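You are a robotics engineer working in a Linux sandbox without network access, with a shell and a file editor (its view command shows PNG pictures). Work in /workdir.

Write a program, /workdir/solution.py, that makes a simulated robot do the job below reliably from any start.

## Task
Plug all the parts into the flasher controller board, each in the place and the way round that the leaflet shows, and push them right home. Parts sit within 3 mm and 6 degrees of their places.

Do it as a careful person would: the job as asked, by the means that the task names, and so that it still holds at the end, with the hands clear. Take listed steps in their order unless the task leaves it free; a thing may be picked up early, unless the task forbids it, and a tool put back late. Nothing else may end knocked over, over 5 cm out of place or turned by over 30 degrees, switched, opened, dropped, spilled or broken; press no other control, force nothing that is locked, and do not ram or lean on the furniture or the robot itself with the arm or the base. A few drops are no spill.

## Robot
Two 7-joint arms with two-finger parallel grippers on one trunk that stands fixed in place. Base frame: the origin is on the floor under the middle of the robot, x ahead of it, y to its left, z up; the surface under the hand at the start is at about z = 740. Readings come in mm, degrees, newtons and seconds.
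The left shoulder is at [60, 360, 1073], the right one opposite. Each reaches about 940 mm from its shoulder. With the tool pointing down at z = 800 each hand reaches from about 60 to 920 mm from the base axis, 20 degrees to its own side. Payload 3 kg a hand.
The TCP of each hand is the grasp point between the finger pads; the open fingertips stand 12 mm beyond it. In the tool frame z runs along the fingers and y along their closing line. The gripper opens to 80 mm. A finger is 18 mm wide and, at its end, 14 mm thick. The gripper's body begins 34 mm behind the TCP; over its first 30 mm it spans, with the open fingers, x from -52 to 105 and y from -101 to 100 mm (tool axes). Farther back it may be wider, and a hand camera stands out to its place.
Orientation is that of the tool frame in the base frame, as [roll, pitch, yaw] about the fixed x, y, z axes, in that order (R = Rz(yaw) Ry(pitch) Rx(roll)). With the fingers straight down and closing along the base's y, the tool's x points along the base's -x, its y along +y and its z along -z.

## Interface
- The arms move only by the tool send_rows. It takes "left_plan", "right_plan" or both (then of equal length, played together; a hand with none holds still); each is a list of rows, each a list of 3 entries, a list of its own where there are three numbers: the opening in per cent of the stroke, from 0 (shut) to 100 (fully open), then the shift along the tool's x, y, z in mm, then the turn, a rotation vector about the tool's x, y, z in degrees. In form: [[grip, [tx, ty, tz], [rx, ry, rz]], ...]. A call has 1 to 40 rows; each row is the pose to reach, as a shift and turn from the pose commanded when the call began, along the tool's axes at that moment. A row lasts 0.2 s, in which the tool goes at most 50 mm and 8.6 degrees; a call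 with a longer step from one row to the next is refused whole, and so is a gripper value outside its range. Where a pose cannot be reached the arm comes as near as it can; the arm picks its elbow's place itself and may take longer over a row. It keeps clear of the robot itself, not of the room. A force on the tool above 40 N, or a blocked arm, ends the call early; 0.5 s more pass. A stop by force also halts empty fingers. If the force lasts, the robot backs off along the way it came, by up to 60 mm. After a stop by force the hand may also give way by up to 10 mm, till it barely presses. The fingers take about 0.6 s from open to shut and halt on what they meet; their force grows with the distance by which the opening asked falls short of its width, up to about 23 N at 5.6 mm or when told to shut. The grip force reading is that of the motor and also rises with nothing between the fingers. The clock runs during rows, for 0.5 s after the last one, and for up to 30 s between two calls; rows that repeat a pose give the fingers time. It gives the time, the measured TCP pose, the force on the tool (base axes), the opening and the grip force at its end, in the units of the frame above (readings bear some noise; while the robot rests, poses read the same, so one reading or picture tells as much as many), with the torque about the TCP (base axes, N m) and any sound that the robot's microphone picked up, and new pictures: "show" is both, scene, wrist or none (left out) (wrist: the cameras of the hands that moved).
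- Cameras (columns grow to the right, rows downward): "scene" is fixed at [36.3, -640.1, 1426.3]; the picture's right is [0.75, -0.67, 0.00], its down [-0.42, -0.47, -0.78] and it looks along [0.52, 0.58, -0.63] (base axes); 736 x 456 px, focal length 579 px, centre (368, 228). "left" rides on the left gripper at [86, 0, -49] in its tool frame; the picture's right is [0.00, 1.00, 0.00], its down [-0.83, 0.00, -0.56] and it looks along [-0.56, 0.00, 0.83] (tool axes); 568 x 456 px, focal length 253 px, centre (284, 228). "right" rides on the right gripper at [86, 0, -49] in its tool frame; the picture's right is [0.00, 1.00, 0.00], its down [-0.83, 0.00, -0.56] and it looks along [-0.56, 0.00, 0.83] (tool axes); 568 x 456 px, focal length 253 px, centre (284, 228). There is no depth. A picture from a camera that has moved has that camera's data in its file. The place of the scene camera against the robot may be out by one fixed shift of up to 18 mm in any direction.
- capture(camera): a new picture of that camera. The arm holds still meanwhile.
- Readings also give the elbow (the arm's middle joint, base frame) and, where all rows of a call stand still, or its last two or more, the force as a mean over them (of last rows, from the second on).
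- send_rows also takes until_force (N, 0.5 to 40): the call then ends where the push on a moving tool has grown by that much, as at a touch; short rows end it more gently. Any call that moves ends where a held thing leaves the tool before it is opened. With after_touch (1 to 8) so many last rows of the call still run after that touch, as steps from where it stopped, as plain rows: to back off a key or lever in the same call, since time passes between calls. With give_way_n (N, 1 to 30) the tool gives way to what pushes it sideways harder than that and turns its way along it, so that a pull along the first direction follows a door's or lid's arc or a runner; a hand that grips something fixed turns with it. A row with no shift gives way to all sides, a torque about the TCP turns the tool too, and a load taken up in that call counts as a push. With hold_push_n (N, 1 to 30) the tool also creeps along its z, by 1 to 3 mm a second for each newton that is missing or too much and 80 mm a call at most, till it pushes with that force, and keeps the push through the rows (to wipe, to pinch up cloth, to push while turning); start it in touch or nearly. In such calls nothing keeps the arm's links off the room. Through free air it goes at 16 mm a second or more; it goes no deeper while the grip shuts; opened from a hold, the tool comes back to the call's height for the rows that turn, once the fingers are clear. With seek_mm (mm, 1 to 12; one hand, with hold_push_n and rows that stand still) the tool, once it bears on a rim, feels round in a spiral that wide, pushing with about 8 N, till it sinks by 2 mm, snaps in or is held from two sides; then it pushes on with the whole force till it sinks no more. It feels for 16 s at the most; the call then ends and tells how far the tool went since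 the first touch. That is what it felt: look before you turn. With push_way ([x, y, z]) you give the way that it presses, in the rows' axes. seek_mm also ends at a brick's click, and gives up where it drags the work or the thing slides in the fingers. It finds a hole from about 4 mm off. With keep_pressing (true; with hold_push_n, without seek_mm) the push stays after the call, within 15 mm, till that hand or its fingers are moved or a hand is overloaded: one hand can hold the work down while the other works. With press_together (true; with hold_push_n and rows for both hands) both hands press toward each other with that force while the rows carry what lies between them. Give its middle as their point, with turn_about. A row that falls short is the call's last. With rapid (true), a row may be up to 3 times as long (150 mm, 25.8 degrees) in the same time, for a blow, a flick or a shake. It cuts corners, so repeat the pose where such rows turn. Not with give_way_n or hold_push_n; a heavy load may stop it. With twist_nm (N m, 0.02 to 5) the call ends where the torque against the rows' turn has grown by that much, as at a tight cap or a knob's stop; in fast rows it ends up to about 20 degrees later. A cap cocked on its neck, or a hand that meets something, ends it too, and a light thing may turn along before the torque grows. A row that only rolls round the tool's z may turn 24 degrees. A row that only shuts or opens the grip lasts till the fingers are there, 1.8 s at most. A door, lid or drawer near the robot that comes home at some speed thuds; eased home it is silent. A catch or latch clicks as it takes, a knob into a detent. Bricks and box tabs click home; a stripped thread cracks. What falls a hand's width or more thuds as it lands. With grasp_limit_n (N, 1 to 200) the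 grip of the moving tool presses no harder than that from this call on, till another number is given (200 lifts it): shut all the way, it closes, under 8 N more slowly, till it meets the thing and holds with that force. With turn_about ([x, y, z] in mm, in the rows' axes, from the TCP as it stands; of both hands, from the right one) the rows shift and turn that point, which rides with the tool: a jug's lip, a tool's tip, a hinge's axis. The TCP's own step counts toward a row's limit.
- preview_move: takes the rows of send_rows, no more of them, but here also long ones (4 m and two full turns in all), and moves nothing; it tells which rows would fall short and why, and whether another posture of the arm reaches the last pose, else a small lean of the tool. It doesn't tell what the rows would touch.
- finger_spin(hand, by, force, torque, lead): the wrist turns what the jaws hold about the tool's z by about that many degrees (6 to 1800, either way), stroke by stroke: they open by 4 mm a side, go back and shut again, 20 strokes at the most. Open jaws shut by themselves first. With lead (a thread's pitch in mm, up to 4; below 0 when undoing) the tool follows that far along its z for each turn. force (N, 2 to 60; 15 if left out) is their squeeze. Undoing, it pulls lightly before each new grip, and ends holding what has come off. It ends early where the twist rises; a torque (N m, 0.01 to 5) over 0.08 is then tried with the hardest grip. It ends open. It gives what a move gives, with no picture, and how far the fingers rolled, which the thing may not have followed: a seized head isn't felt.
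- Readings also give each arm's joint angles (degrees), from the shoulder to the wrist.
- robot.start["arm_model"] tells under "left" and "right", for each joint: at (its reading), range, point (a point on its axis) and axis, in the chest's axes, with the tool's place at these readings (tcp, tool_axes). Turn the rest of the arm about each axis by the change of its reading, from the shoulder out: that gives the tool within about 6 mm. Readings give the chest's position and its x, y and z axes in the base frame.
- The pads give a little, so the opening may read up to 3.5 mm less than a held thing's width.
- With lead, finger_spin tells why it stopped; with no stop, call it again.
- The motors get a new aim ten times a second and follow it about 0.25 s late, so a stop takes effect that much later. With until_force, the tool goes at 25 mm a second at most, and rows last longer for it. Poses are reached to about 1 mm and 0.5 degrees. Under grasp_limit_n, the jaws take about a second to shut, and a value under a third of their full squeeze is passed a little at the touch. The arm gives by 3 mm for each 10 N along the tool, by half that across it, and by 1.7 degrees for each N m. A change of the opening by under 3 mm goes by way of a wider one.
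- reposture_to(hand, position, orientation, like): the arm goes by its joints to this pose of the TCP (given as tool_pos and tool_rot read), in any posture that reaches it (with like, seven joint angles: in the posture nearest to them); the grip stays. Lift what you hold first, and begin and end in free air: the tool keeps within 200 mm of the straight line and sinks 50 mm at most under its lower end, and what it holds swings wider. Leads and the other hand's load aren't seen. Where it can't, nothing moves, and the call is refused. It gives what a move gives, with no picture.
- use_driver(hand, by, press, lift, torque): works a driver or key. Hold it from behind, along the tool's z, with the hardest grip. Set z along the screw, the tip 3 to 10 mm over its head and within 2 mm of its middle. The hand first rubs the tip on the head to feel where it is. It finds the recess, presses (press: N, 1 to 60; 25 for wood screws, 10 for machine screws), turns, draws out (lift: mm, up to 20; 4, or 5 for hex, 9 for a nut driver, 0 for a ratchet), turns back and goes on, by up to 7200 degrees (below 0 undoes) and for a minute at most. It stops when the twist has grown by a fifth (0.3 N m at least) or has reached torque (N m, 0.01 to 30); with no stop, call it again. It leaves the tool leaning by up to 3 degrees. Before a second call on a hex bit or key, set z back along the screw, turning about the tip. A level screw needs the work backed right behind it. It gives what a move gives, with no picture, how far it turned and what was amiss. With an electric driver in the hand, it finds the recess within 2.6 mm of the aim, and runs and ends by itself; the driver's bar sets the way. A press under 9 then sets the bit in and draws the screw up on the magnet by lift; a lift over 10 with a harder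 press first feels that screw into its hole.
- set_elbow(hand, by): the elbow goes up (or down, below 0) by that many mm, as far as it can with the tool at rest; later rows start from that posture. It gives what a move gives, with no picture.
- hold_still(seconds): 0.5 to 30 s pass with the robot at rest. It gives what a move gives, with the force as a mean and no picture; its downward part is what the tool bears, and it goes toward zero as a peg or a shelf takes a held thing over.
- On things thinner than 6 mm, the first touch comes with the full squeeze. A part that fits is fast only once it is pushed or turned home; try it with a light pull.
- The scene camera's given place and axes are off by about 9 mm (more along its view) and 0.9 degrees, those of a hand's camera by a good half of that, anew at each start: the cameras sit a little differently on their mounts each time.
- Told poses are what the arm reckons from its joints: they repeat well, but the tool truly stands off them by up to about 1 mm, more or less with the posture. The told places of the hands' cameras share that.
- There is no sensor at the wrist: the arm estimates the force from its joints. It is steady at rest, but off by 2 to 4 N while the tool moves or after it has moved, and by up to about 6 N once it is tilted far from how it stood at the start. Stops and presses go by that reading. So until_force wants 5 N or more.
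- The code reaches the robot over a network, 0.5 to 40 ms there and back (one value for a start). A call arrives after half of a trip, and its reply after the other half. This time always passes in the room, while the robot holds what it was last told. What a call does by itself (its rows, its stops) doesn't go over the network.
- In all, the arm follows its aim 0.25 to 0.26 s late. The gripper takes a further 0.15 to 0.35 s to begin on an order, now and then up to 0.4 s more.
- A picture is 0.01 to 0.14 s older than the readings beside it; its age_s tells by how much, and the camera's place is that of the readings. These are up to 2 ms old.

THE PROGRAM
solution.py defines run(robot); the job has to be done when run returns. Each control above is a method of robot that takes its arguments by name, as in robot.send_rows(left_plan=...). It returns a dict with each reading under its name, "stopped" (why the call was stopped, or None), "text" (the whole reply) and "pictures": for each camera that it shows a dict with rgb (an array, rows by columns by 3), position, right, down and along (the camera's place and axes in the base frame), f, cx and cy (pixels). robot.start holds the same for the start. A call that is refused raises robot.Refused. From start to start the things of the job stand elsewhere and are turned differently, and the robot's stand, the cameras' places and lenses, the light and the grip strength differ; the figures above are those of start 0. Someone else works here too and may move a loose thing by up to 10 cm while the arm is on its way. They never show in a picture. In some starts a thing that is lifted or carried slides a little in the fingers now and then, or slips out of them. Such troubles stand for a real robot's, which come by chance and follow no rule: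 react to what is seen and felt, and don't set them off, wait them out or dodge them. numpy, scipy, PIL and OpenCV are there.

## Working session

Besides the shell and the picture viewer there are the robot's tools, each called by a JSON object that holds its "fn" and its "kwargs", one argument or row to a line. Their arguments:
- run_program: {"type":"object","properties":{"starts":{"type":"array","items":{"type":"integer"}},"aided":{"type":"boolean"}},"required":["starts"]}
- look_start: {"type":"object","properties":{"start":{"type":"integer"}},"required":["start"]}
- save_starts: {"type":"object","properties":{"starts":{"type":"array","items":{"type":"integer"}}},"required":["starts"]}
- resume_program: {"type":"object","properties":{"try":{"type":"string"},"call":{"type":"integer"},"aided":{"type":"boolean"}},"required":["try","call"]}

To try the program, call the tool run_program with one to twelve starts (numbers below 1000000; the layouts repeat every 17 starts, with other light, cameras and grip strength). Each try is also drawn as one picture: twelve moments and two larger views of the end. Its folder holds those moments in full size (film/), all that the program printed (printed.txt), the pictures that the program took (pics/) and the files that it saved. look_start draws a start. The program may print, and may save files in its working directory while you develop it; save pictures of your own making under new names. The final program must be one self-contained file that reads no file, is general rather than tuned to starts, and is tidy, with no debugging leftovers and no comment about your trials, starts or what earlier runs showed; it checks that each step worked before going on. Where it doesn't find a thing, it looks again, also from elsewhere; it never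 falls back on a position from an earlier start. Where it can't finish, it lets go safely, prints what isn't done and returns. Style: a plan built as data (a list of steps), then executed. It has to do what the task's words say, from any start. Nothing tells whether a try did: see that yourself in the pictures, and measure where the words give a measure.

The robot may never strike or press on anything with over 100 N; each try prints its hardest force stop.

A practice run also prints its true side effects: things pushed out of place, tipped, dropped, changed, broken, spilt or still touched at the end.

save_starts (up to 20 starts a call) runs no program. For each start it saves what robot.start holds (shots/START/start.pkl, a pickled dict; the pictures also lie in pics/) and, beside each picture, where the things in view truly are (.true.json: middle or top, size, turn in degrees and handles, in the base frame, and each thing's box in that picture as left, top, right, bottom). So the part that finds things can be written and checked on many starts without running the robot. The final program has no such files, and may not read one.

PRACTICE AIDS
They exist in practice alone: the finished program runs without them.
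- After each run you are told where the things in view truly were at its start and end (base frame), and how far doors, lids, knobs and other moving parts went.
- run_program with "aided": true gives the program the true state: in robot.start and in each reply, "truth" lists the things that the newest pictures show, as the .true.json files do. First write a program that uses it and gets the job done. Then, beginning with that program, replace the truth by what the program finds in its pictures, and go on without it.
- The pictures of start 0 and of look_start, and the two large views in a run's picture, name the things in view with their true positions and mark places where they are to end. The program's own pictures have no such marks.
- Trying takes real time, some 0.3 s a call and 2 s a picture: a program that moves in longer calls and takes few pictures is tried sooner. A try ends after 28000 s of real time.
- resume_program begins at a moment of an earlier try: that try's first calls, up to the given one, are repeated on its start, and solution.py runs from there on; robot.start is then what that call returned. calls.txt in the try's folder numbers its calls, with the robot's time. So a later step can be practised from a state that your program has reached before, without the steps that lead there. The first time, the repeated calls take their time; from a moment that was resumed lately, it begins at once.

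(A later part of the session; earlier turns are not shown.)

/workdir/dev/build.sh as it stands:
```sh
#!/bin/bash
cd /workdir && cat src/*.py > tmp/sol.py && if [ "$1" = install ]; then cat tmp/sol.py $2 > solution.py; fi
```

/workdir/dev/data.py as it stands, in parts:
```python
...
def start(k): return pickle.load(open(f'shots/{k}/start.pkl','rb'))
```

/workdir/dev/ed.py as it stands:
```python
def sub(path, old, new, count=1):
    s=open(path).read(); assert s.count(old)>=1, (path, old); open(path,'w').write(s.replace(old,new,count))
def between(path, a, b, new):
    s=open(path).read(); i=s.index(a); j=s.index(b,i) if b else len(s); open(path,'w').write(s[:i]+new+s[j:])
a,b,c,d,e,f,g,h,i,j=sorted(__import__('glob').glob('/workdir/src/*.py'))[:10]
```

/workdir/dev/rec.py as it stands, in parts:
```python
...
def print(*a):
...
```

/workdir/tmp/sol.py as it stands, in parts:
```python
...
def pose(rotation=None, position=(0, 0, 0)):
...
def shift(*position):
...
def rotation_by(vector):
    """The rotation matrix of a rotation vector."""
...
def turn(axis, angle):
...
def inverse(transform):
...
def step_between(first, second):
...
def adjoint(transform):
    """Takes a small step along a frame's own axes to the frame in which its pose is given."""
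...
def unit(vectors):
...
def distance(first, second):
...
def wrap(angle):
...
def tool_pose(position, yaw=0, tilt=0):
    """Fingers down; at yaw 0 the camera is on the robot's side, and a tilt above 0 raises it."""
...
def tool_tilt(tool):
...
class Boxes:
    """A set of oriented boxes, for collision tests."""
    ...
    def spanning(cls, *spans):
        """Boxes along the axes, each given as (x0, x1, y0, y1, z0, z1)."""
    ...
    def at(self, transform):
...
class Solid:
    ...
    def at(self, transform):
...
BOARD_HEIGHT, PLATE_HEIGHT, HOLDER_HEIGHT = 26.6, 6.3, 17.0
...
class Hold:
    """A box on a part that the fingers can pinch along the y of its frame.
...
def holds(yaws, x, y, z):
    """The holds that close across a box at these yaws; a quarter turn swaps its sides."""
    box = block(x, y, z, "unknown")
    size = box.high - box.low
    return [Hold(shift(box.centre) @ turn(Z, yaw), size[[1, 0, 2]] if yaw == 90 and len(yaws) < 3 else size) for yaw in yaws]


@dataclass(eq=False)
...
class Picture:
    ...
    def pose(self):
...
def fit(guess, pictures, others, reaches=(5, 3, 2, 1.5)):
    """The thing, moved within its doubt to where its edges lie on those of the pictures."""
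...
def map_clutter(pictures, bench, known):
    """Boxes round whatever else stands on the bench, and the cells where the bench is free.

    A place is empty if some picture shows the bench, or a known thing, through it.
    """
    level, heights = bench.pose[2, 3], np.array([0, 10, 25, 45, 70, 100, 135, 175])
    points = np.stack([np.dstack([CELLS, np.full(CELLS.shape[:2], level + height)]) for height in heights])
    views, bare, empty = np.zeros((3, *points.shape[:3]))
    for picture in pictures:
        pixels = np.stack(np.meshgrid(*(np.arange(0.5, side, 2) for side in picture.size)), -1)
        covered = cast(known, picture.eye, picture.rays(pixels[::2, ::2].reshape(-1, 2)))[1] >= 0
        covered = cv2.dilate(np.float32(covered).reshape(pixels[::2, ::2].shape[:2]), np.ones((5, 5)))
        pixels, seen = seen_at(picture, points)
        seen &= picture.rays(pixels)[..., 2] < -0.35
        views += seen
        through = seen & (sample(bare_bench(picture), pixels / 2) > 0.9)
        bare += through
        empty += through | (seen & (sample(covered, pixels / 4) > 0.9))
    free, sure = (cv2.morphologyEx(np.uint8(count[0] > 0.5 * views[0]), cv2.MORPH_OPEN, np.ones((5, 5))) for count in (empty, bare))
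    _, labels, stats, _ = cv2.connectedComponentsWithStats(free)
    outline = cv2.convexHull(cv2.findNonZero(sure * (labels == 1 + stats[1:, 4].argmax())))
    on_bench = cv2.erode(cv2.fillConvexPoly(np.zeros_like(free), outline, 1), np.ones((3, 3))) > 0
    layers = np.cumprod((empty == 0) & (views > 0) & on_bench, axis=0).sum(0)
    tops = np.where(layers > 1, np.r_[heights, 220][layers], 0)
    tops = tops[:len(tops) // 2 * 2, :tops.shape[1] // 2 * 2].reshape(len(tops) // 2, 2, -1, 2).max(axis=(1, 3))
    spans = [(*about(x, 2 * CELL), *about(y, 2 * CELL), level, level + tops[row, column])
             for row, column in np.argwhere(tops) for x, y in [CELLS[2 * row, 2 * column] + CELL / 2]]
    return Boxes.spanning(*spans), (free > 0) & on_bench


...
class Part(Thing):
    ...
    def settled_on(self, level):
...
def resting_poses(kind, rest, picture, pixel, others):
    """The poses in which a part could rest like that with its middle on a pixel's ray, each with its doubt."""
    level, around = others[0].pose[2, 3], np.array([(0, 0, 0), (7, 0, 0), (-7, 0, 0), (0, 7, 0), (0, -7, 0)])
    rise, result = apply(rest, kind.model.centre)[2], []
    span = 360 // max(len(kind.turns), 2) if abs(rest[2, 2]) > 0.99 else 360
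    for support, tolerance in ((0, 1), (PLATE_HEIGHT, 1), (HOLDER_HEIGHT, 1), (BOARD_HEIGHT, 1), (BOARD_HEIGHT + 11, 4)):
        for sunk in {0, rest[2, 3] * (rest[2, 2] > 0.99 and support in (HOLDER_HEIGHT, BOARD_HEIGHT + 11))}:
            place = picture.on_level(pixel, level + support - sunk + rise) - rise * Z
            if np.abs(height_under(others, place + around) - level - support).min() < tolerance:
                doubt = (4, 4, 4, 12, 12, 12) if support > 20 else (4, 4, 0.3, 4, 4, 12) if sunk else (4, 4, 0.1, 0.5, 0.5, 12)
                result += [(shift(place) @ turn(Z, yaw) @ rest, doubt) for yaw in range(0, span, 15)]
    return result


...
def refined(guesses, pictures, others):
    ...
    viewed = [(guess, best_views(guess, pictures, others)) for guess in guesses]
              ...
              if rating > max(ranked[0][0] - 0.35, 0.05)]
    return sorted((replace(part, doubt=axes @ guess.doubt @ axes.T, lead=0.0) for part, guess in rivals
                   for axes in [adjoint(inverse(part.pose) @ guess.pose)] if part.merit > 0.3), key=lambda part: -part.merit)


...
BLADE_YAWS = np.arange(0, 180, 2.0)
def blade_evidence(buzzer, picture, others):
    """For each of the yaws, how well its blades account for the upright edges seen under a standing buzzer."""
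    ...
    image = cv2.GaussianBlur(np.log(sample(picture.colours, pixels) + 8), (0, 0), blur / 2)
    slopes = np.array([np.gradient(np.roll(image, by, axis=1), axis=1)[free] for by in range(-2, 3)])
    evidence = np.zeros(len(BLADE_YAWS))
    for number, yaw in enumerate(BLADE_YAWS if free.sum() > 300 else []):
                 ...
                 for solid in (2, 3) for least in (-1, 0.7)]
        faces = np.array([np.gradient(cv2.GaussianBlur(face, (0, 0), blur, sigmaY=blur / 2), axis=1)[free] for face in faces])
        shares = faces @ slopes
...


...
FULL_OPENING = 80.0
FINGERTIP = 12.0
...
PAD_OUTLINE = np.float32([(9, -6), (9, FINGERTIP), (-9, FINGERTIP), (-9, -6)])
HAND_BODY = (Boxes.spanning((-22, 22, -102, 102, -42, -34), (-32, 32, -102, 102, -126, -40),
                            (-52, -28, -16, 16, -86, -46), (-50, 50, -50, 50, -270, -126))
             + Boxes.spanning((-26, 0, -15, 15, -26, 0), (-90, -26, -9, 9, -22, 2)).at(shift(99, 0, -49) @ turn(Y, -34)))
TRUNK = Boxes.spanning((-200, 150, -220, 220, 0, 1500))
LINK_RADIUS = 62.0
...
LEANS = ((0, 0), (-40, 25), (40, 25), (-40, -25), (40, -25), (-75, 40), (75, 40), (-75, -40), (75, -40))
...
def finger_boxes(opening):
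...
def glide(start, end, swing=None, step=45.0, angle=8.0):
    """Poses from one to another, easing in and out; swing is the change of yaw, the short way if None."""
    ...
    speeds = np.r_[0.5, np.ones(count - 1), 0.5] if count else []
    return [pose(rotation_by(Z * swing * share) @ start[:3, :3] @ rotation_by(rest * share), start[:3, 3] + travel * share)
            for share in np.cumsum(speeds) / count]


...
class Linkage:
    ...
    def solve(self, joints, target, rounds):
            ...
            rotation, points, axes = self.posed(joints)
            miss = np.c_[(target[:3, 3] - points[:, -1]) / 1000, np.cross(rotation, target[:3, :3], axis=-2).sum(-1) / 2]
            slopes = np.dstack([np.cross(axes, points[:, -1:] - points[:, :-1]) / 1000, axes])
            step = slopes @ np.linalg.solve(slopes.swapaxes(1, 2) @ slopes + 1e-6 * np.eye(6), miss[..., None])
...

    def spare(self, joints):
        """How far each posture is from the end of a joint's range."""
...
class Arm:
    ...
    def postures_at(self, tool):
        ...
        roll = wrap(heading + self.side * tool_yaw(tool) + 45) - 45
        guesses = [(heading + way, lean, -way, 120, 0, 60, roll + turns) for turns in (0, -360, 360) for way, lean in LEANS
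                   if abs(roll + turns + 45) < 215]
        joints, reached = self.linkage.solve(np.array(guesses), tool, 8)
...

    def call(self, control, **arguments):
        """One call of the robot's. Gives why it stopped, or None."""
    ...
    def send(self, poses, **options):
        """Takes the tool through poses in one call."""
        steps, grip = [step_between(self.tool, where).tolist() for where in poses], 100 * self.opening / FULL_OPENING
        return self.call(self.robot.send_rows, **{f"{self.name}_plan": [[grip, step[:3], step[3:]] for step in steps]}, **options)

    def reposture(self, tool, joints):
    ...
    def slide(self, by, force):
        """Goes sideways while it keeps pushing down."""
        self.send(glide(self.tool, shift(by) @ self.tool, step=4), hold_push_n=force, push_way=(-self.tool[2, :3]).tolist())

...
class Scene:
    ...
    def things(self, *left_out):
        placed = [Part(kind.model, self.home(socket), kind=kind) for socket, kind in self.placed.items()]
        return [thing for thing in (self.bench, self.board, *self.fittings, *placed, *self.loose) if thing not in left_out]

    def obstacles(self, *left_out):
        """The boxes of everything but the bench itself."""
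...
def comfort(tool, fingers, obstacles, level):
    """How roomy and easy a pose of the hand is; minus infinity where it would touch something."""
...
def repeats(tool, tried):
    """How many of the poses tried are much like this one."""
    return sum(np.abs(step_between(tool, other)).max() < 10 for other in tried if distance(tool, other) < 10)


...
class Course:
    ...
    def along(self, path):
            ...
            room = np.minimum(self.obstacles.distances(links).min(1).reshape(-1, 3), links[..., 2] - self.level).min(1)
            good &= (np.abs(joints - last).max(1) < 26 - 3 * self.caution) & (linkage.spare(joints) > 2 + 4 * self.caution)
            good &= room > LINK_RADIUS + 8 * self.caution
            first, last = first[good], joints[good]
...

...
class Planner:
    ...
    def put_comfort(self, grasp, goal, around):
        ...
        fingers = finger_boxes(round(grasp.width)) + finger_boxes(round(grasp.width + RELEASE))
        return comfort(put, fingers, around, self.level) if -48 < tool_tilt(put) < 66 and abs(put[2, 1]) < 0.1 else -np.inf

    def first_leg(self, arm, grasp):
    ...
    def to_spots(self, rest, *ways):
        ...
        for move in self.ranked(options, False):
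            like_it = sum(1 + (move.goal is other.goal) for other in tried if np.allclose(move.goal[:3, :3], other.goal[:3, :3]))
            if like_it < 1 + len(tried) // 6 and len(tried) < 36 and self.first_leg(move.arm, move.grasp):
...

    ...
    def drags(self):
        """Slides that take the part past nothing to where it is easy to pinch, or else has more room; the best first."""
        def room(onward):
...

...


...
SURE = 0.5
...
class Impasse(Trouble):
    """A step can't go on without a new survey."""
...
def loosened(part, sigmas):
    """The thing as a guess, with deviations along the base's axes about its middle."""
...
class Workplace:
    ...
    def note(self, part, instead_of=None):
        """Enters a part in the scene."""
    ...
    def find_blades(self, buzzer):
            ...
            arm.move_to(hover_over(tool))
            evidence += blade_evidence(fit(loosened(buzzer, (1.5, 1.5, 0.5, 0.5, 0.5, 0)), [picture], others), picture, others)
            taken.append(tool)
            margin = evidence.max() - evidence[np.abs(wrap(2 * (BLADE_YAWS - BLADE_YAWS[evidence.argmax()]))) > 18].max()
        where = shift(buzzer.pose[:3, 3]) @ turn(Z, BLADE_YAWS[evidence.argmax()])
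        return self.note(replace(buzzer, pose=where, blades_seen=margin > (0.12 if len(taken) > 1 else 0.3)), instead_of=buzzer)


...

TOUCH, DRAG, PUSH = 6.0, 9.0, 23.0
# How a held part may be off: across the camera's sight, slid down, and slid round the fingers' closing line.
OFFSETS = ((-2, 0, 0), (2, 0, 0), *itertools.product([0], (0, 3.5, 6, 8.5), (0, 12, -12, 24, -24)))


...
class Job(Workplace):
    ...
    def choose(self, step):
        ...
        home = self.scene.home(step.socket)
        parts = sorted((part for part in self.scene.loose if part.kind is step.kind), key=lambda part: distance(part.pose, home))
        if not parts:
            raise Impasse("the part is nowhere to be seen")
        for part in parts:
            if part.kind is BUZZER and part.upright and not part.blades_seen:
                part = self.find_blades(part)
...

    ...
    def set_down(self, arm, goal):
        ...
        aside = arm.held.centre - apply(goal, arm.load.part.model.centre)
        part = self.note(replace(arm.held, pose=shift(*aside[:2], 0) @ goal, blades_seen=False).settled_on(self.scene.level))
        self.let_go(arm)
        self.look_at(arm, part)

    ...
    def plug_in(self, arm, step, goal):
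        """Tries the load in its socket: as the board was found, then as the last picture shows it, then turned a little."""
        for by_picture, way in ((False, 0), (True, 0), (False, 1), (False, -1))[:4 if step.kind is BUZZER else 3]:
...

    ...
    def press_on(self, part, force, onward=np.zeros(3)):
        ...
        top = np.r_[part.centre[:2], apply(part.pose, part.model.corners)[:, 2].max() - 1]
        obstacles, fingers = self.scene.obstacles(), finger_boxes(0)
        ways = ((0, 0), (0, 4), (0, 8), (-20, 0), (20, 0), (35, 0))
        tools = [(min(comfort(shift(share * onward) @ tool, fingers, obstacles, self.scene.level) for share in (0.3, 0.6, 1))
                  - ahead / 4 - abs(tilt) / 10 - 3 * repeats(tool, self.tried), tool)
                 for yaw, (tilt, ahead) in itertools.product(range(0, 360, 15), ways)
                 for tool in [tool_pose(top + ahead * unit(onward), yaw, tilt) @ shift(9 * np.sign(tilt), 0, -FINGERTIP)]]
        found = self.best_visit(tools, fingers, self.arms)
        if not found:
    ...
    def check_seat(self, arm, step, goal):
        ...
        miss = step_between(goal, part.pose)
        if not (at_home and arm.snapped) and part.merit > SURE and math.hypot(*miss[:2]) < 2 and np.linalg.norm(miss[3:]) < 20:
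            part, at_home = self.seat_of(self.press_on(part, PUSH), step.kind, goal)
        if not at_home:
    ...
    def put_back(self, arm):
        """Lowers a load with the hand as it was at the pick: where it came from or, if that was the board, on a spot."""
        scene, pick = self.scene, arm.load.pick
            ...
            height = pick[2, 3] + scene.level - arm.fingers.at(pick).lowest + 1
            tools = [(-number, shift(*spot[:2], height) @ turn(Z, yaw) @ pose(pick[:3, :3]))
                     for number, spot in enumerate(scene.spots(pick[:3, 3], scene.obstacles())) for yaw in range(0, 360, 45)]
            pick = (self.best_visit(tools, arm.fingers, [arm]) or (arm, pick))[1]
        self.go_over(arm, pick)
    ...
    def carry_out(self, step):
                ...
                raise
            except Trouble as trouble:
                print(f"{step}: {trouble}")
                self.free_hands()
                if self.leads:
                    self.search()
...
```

```bash
cd /workdir/dev; python3 - <<'EOF'
from ed import *
s=open(a).read().rstrip('\n')+'\n'; open(a,'w').write(s)
sub(c, '''    return [Hold(shift(box.centre) @ turn(Z, yaw), size[[1, 0, 2]] if yaw == 90 and len(yaws) < 3 else size) for yaw in yaws]
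''','''    return [Hold(shift(box.centre) @ turn(Z, yaw), size[[1, 0, 2]] if yaw == 90 and len(yaws) < 3 else size)
            for yaw in yaws]
''')
sub(e, '''np.ones((5, 5))) for count in (empty, bare))''','''np.ones((5, 5)))
                  for count in (empty, bare))''')
sub(f, '''    for support, tolerance in ((0, 1), (PLATE_HEIGHT, 1), (HOLDER_HEIGHT, 1), (BOARD_HEIGHT, 1), (BOARD_HEIGHT + 11, 4)):
''','''    supports = (0, 1), (PLATE_HEIGHT, 1), (HOLDER_HEIGHT, 1), (BOARD_HEIGHT, 1), (BOARD_HEIGHT + 11, 4)
    for support, tolerance in supports:
''')
sub(f, '''                doubt = (4, 4, 4, 12, 12, 12) if support > 20 else (4, 4, 0.3, 4, 4, 12) if sunk else (4, 4, 0.1, 0.5, 0.5, 12)
''','''                height, lean = (4, 12) if support > 20 else (0.3, 4) if sunk else (0.1, 0.5)
                doubt = 4, 4, height, lean, lean, 12
''')
sub(f, '''    return sorted((replace(part, doubt=axes @ guess.doubt @ axes.T, lead=0.0) for part, guess in rivals
                   for axes in [adjoint(inverse(part.pose) @ guess.pose)] if part.merit > 0.3), key=lambda part: -part.merit)
''','''    parts = [replace(part, doubt=axes @ guess.doubt @ axes.T, lead=0.0) for part, guess in rivals
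             for axes in [adjoint(inverse(part.pose) @ guess.pose)] if part.merit > 0.3]
    return sorted(parts, key=lambda part: -part.merit)
''')
sub(f, '''axis=1)[free] for face in faces])''','''axis=1)[free]
                          for face in faces])''')
sub(g, '''             + Boxes.spanning((-26, 0, -15, 15, -26, 0), (-90, -26, -9, 9, -22, 2)).at(shift(99, 0, -49) @ turn(Y, -34)))
''','''             + CAMERA_BODY.at(shift(99, 0, -49) @ turn(Y, -34)))
''')
sub(g, '''HAND_BODY = (''','''CAMERA_BODY = Boxes.spanning((-26, 0, -15, 15, -26, 0), (-90, -26, -9, 9, -22, 2))
HAND_BODY = (''')
sub(g, '''rotation_by(rest * share), start[:3, 3] + travel * share)
            for share''','''rotation_by(rest * share),
                 start[:3, 3] + travel * share) for share''')
sub(g, '''/ 1000, np.cross(rotation, target''','''/ 1000,
                         np.cross(rotation, target''')
sub(g, '''roll + turns) for turns in (0, -360, 360) for way, lean in LEANS
                   if abs''','''roll + turns)
                   for turns in (0, -360, 360) for way, lean in LEANS if abs''')
sub(g, '''        steps, grip = [step_between(self.tool, where).tolist() for where in poses], 100 * self.opening / FULL_OPENING
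        return self.call(self.robot.send_rows, **{f"{self.name}_plan": [[grip, step[:3], step[3:]] for step in steps]}, **options)
''','''        steps = [step_between(self.tool, where).tolist() for where in poses]
        rows = [[100 * self.opening / FULL_OPENING, step[:3], step[3:]] for step in steps]
        return self.call(self.robot.send_rows, **{f"{self.name}_plan": rows}, **options)
''')
sub(g, '''        self.send(glide(self.tool, shift(by) @ self.tool, step=4), hold_push_n''','''        path = glide(self.tool, shift(by) @ self.tool, step=4)
        self.send(path, hold_push_n''')
sub(h, '''        return [thing for thing in (self.bench, self.board, *self.fittings, *placed, *self.loose) if thing not in left_out]
''','''        things = self.bench, self.board, *self.fittings, *placed, *self.loose
        return [thing for thing in things if thing not in left_out]
''')
sub(h, '''            good &= (np.abs(joints - last).max(1) < 26 - 3 * self.caution) & (linkage.spare(joints) > 2 + 4 * self.caution)
''','''            good &= np.abs(joints - last).max(1) < 26 - 3 * self.caution
            good &= linkage.spare(joints) > 2 + 4 * self.caution
''')
sub(h, '''        return comfort(put, fingers, around, self.level) if -48 < tool_tilt(put) < 66 and abs(put[2, 1]) < 0.1 else -np.inf
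''','''        possible = -48 < tool_tilt(put) < 66 and abs(put[2, 1]) < 0.1
        return comfort(put, fingers, around, self.level) if possible else -np.inf
''')
sub(h, '''for other in tried if np.allclose(move''','''for other in tried
                          if np.allclose(move''')
sub(h, '''Slides that take the part past nothing to where it is easy to pinch, or else has more room; the best first.''','''Clear slides that take the part to where it is easy to pinch, or else has more room; the best first.''')
sub(i, '''            evidence += blade_evidence(fit(loosened(buzzer, (1.5, 1.5, 0.5, 0.5, 0.5, 0)), [picture], others), picture, others)
            taken.append(tool)
            margin = evidence.max() - evidence[np.abs(wrap(2 * (BLADE_YAWS - BLADE_YAWS[evidence.argmax()]))) > 18].max()
''','''            seen = fit(loosened(buzzer, (1.5, 1.5, 0.5, 0.5, 0.5, 0)), [picture], others)
            evidence += blade_evidence(seen, picture, others)
            taken.append(tool)
            rivals = np.abs(wrap(2 * (BLADE_YAWS - BLADE_YAWS[evidence.argmax()]))) > 18
            margin = evidence.max() - evidence[rivals].max()
''')
sub(i, '''        return self.note(replace(buzzer, pose=where, blades_seen=margin > (0.12 if len(taken) > 1 else 0.3)), instead_of=buzzer)
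''','''        sure = margin > (0.12 if len(taken) > 1 else 0.3)
        return self.note(replace(buzzer, pose=where, blades_seen=sure), instead_of=buzzer)
''')
sub(j, '''        parts = sorted((part for part in self.scene.loose if part.kind is step.kind), key=lambda part: distance(part.pose, home))
        if not parts:
            raise Impasse("the part is nowhere to be seen")
        for part in parts:
''','''        parts = [part for part in self.scene.loose if part.kind is step.kind]
        if not parts:
            raise Impasse("the part is nowhere to be seen")
        for part in sorted(parts, key=lambda part: distance(part.pose, home)):
''')
sub(j, '''        part = self.note(replace(arm.held, pose=shift(*aside[:2], 0) @ goal, blades_seen=False).settled_on(self.scene.level))
''','''        part = replace(arm.held, pose=shift(*aside[:2], 0) @ goal, blades_seen=False)
        part = self.note(part.settled_on(self.scene.level))
''')
sub(j, '''Tries the load in its socket: as the board was found, then as the last picture shows it, then turned a little.''','''Tries the load in its socket: where the survey found that, where a new picture shows it, then turned a bit.''')
sub(j, '''        tools = [(min(comfort(shift(share * onward) @ tool, fingers, obstacles, self.scene.level) for share in (0.3, 0.6, 1))
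                  - ahead / 4 - abs(tilt) / 10 - 3 * repeats(tool, self.tried), tool)
                 for yaw, (tilt, ahead) in itertools.product(range(0, 360, 15), ways)
                 for tool in [tool_pose(top + ahead * unit(onward), yaw, tilt) @ shift(9 * np.sign(tilt), 0, -FINGERTIP)]]
''','''        for yaw, (tilt, ahead) in itertools.product(range(0, 360, 15), ways):
            tool = tool_pose(top + ahead * unit(onward), yaw, tilt) @ shift(9 * np.sign(tilt), 0, -FINGERTIP)
            room = min(comfort(shift(share * onward) @ tool, fingers, obstacles, self.scene.level)
                       for share in (0.3, 0.6, 1))
            tools.append((room - ahead / 4 - abs(tilt) / 10 - 3 * repeats(tool, self.tried), tool))
''')
sub(j, '''        obstacles, fingers = self.scene.obstacles(), finger_boxes(0)
''','''        obstacles, fingers, tools = self.scene.obstacles(), finger_boxes(0), []
''')
sub(j, '''        if not (at_home and arm.snapped) and part.merit > SURE and math.hypot(*miss[:2]) < 2 and np.linalg.norm(miss[3:]) < 20:
''','''        in_socket = part.merit > SURE and math.hypot(*miss[:2]) < 2 and np.linalg.norm(miss[3:]) < 20
        if in_socket and not (at_home and arm.snapped):
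''')
sub(j, '''Lowers a load with the hand as it was at the pick: where it came from or, if that was the board, on a spot.''','''Lowers a load with the hand as it was at the pick: where it came from, or on a spot if that was the board.''')
sub(j, '''            tools = [(-number, shift(*spot[:2], height) @ turn(Z, yaw) @ pose(pick[:3, :3]))
                     for number, spot in enumerate(scene.spots(pick[:3, 3], scene.obstacles())) for yaw in range(0, 360, 45)]
''','''            spots = scene.spots(pick[:3, 3], scene.obstacles())
            tools = [(-number, shift(*spot[:2], height) @ turn(Z, yaw) @ pose(pick[:3, :3]))
                     for number, spot in enumerate(spots) for yaw in range(0, 360, 45)]
''')
sub(j, '''                except Trouble as trouble:
                    print(f"{step}: {trouble}")
                    surveyed = False
''','''                except (Trouble, *MISREADINGS) as trouble:
                    print(f"{step}: {trouble}")
                    surveyed = False
''')
sub(j, '''TOUCH, DRAG, PUSH = 6.0, 9.0, 23.0
''','''TOUCH, DRAG, PUSH = 6.0, 9.0, 23.0
# What working on pictures that show too little may raise.
MISREADINGS = (ValueError, IndexError, cv2.error)
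''')
EOF
cd ..; dev/build.sh; awk 'length>120 {print FILENAME":"FNR": "$0}' src/*.py; python3 -c "
s=open('tmp/sol.py').read(); import re; print(len(re.findall('\n\n\n\n',s))); compile(s,'x','exec')"; cat dev/rp.py; timeout 500 python3 dev/rp.py 019_start118 | tail -n 30
```

```text
src/j_job.py:140:         """Tries the load in its socket: where the survey found that, where a new picture shows it, then turned a bit."""
0
# replay a recorded run offline:  python3 rp.py 008_start0 [stop_at_call]
from vt import *
import glob
class Stop(BaseException): pass
class Replay:
    replay=True
    class Refused(Exception): pass
    def __init__(s,run,stop=10**9):
        s.dir='runs/'+run; s.log,s.events=pickle.load(open(s.dir+'/rec.pkl','rb')); s.n=0; s.start=s.log[0][2]; s.stop=stop
        s.files=dict(zip([n for n,e in enumerate(s.log) if e[0]=='capture'],sorted((f for f in glob.glob(s.dir+'/pics/*.png') if '/000_' not in f),key=lambda f:int(f.split('/')[-1].split('_')[0]))))
    def shot(s,n,c): return dict(s.log[n][2]['pictures'][c],rgb=cv2.imread(s.files[n])[...,::-1].copy())
    def __getattr__(s,name):
        def call(**kw):
            s.n+=1
            if s.n>s.stop or s.n>=len(s.log): raise Stop()
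            nm,k,reply=s.log[s.n]
            if nm!=name: print('DIVERGED at',s.n,nm,name); raise Stop()
            if isinstance(reply,str): raise s.Refused(reply)
            return dict(reply,pictures={c:s.shot(s.n,c) for c in reply['pictures']})
        return call
if __name__=='__main__':
    exec(open('dev/rec.py').read(),sol.__dict__)
    try: sol.run(Replay(sys.argv[1],*map(int,sys.argv[2:])))
    except Stop: pass
[183]   held [ 0.2 -0.2 -0.8] [ 0.2  0.7 -0.1] true [0.2 0.7 1.2]
[185]   push True off [ 0.  -0.1  0.7] snap 
[188]   seat True [-0.6 -0.3  1.5  0.1 -0.   0. ] merit 0.95 calls 1
[192]   look [-1.6 -0.   0.8] merit 1.02 lead 0.0 calls 1
[197]   look [-0.   1.7  0. ] merit 0.90 lead 0.0 calls 1
[200]   blades 150 True calls 12 [-29.0]
[200] BUZZER [ 517. -174.  753.] up 1.0 r>(45,-0|-15,-0 w23+9)
[204]   look [ 1.6 -2.1  0.3] merit 1.03 lead 0.0 calls 1
[210]   held [ 0.3 -0.3  0.2] [ 0.  -0.9 -0.1] true [-0.1  0.4  1. ]
[213]   push True off [ 0.  -0.3  0.1] snap 
[216]   seat True [-0.1  0.1  0.6  0.2 -0.1 -0. ] merit 0.99 calls 1
[216] FUSE 3 [509. 137. 743.] up 0.0 l>(65,-33|-180,55 w19+9)
[221]   look [-0.3 -1.  -0.3] merit 0.74 lead 0.0 calls 1
[229]   held [-0.4 -0.2 -0.2] [ 0.2 -0.6  0. ] true [0.1 0.2 1. ]
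[232]   push True off [-0.8  0.1 -2.2] snap seek
[235]   seat True [-0.   0.7  0.1 -0.4 -0.  -0.1] merit 0.57 calls 1
[235] FUSE 2 [ 529. -268.  743.] up 0.0 r~(-14,-0|-90,-0 w19+9)
[240]   look [-0.4  0.5  0.4] merit 0.81 lead 0.0 calls 1
[247]   held [-0.7  0.4  0.1] [ 0.2  0.1 -0. ] true [ 0.6 -0.8  0.2]
[253]   look [-0.9  2.2  0.2] merit 0.89 lead 0.0 calls 1
[253] FUSE 2 [ 485. -144.  743.] up 0.0 l>(-90,42|0,-45 w19+9)
[258]   look [ 0.3 -1.6  0.1] merit 0.93 lead 0.0 calls 1
[265]   held [-0.1  0.3  0.6] [ 0.2 -2.6  0.1] true [-0.3 -0.4  0.6]
[268]   push True off [ 0.1  0.3 -3.4] snap 
[272]   seat True [-0.2  0.3  0.2 -0.1 -0.1 -0. ] merit 0.78 calls 1
[272] FUSE 1 [449.  64. 743.] up 0.0 r>(-240,-30|-180,58 w19+9)
[277]   look [ 1.7  1.1 -0.2] merit 0.82 lead 0.0 calls 1
[284]   held [-0.7  1.7 -0.6] [0.  0.1 0.1] true [ 0.2 -2.1  0.1]
[287]   push True off [-0.5 -0.8 -1.6] snap 
[290]   seat True [ 0.4  0.8 -0.  -0.5  0.2  0. ] merit 0.59 calls 1
```

```bash
cd /workdir/dev; python3 - <<'EOF'
from ed import *
sub(j, '''Tries the load in its socket: where the survey found that, where a new picture shows it, then turned a bit.''','''Tries the load in its socket: as the survey found that, as a new picture shows it, then turned a little.''')
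EOF
cd ..; cp -r src tmp/src_v9; dev/build.sh install; awk 'length>120' solution.py | wc -l; tail -n 15 solution.py
```

```text
0
                self.needed.remove(step.kind)
                if len(left) > 2:
                    return left + plan[plan.index(step) + 1:]
        return left


def run(robot):
    job = Job(robot, PLAN)
    left = job.work_through(PLAN)
    with contextlib.suppress(Trouble):
        job.free_hands()
        job.park(*job.arms)
        for arm in job.arms:
            arm.reposture(*arm.at_start)
    print(f"Not done: {'; '.join(map(str, left))}" if left else "All the parts are plugged in.")
```

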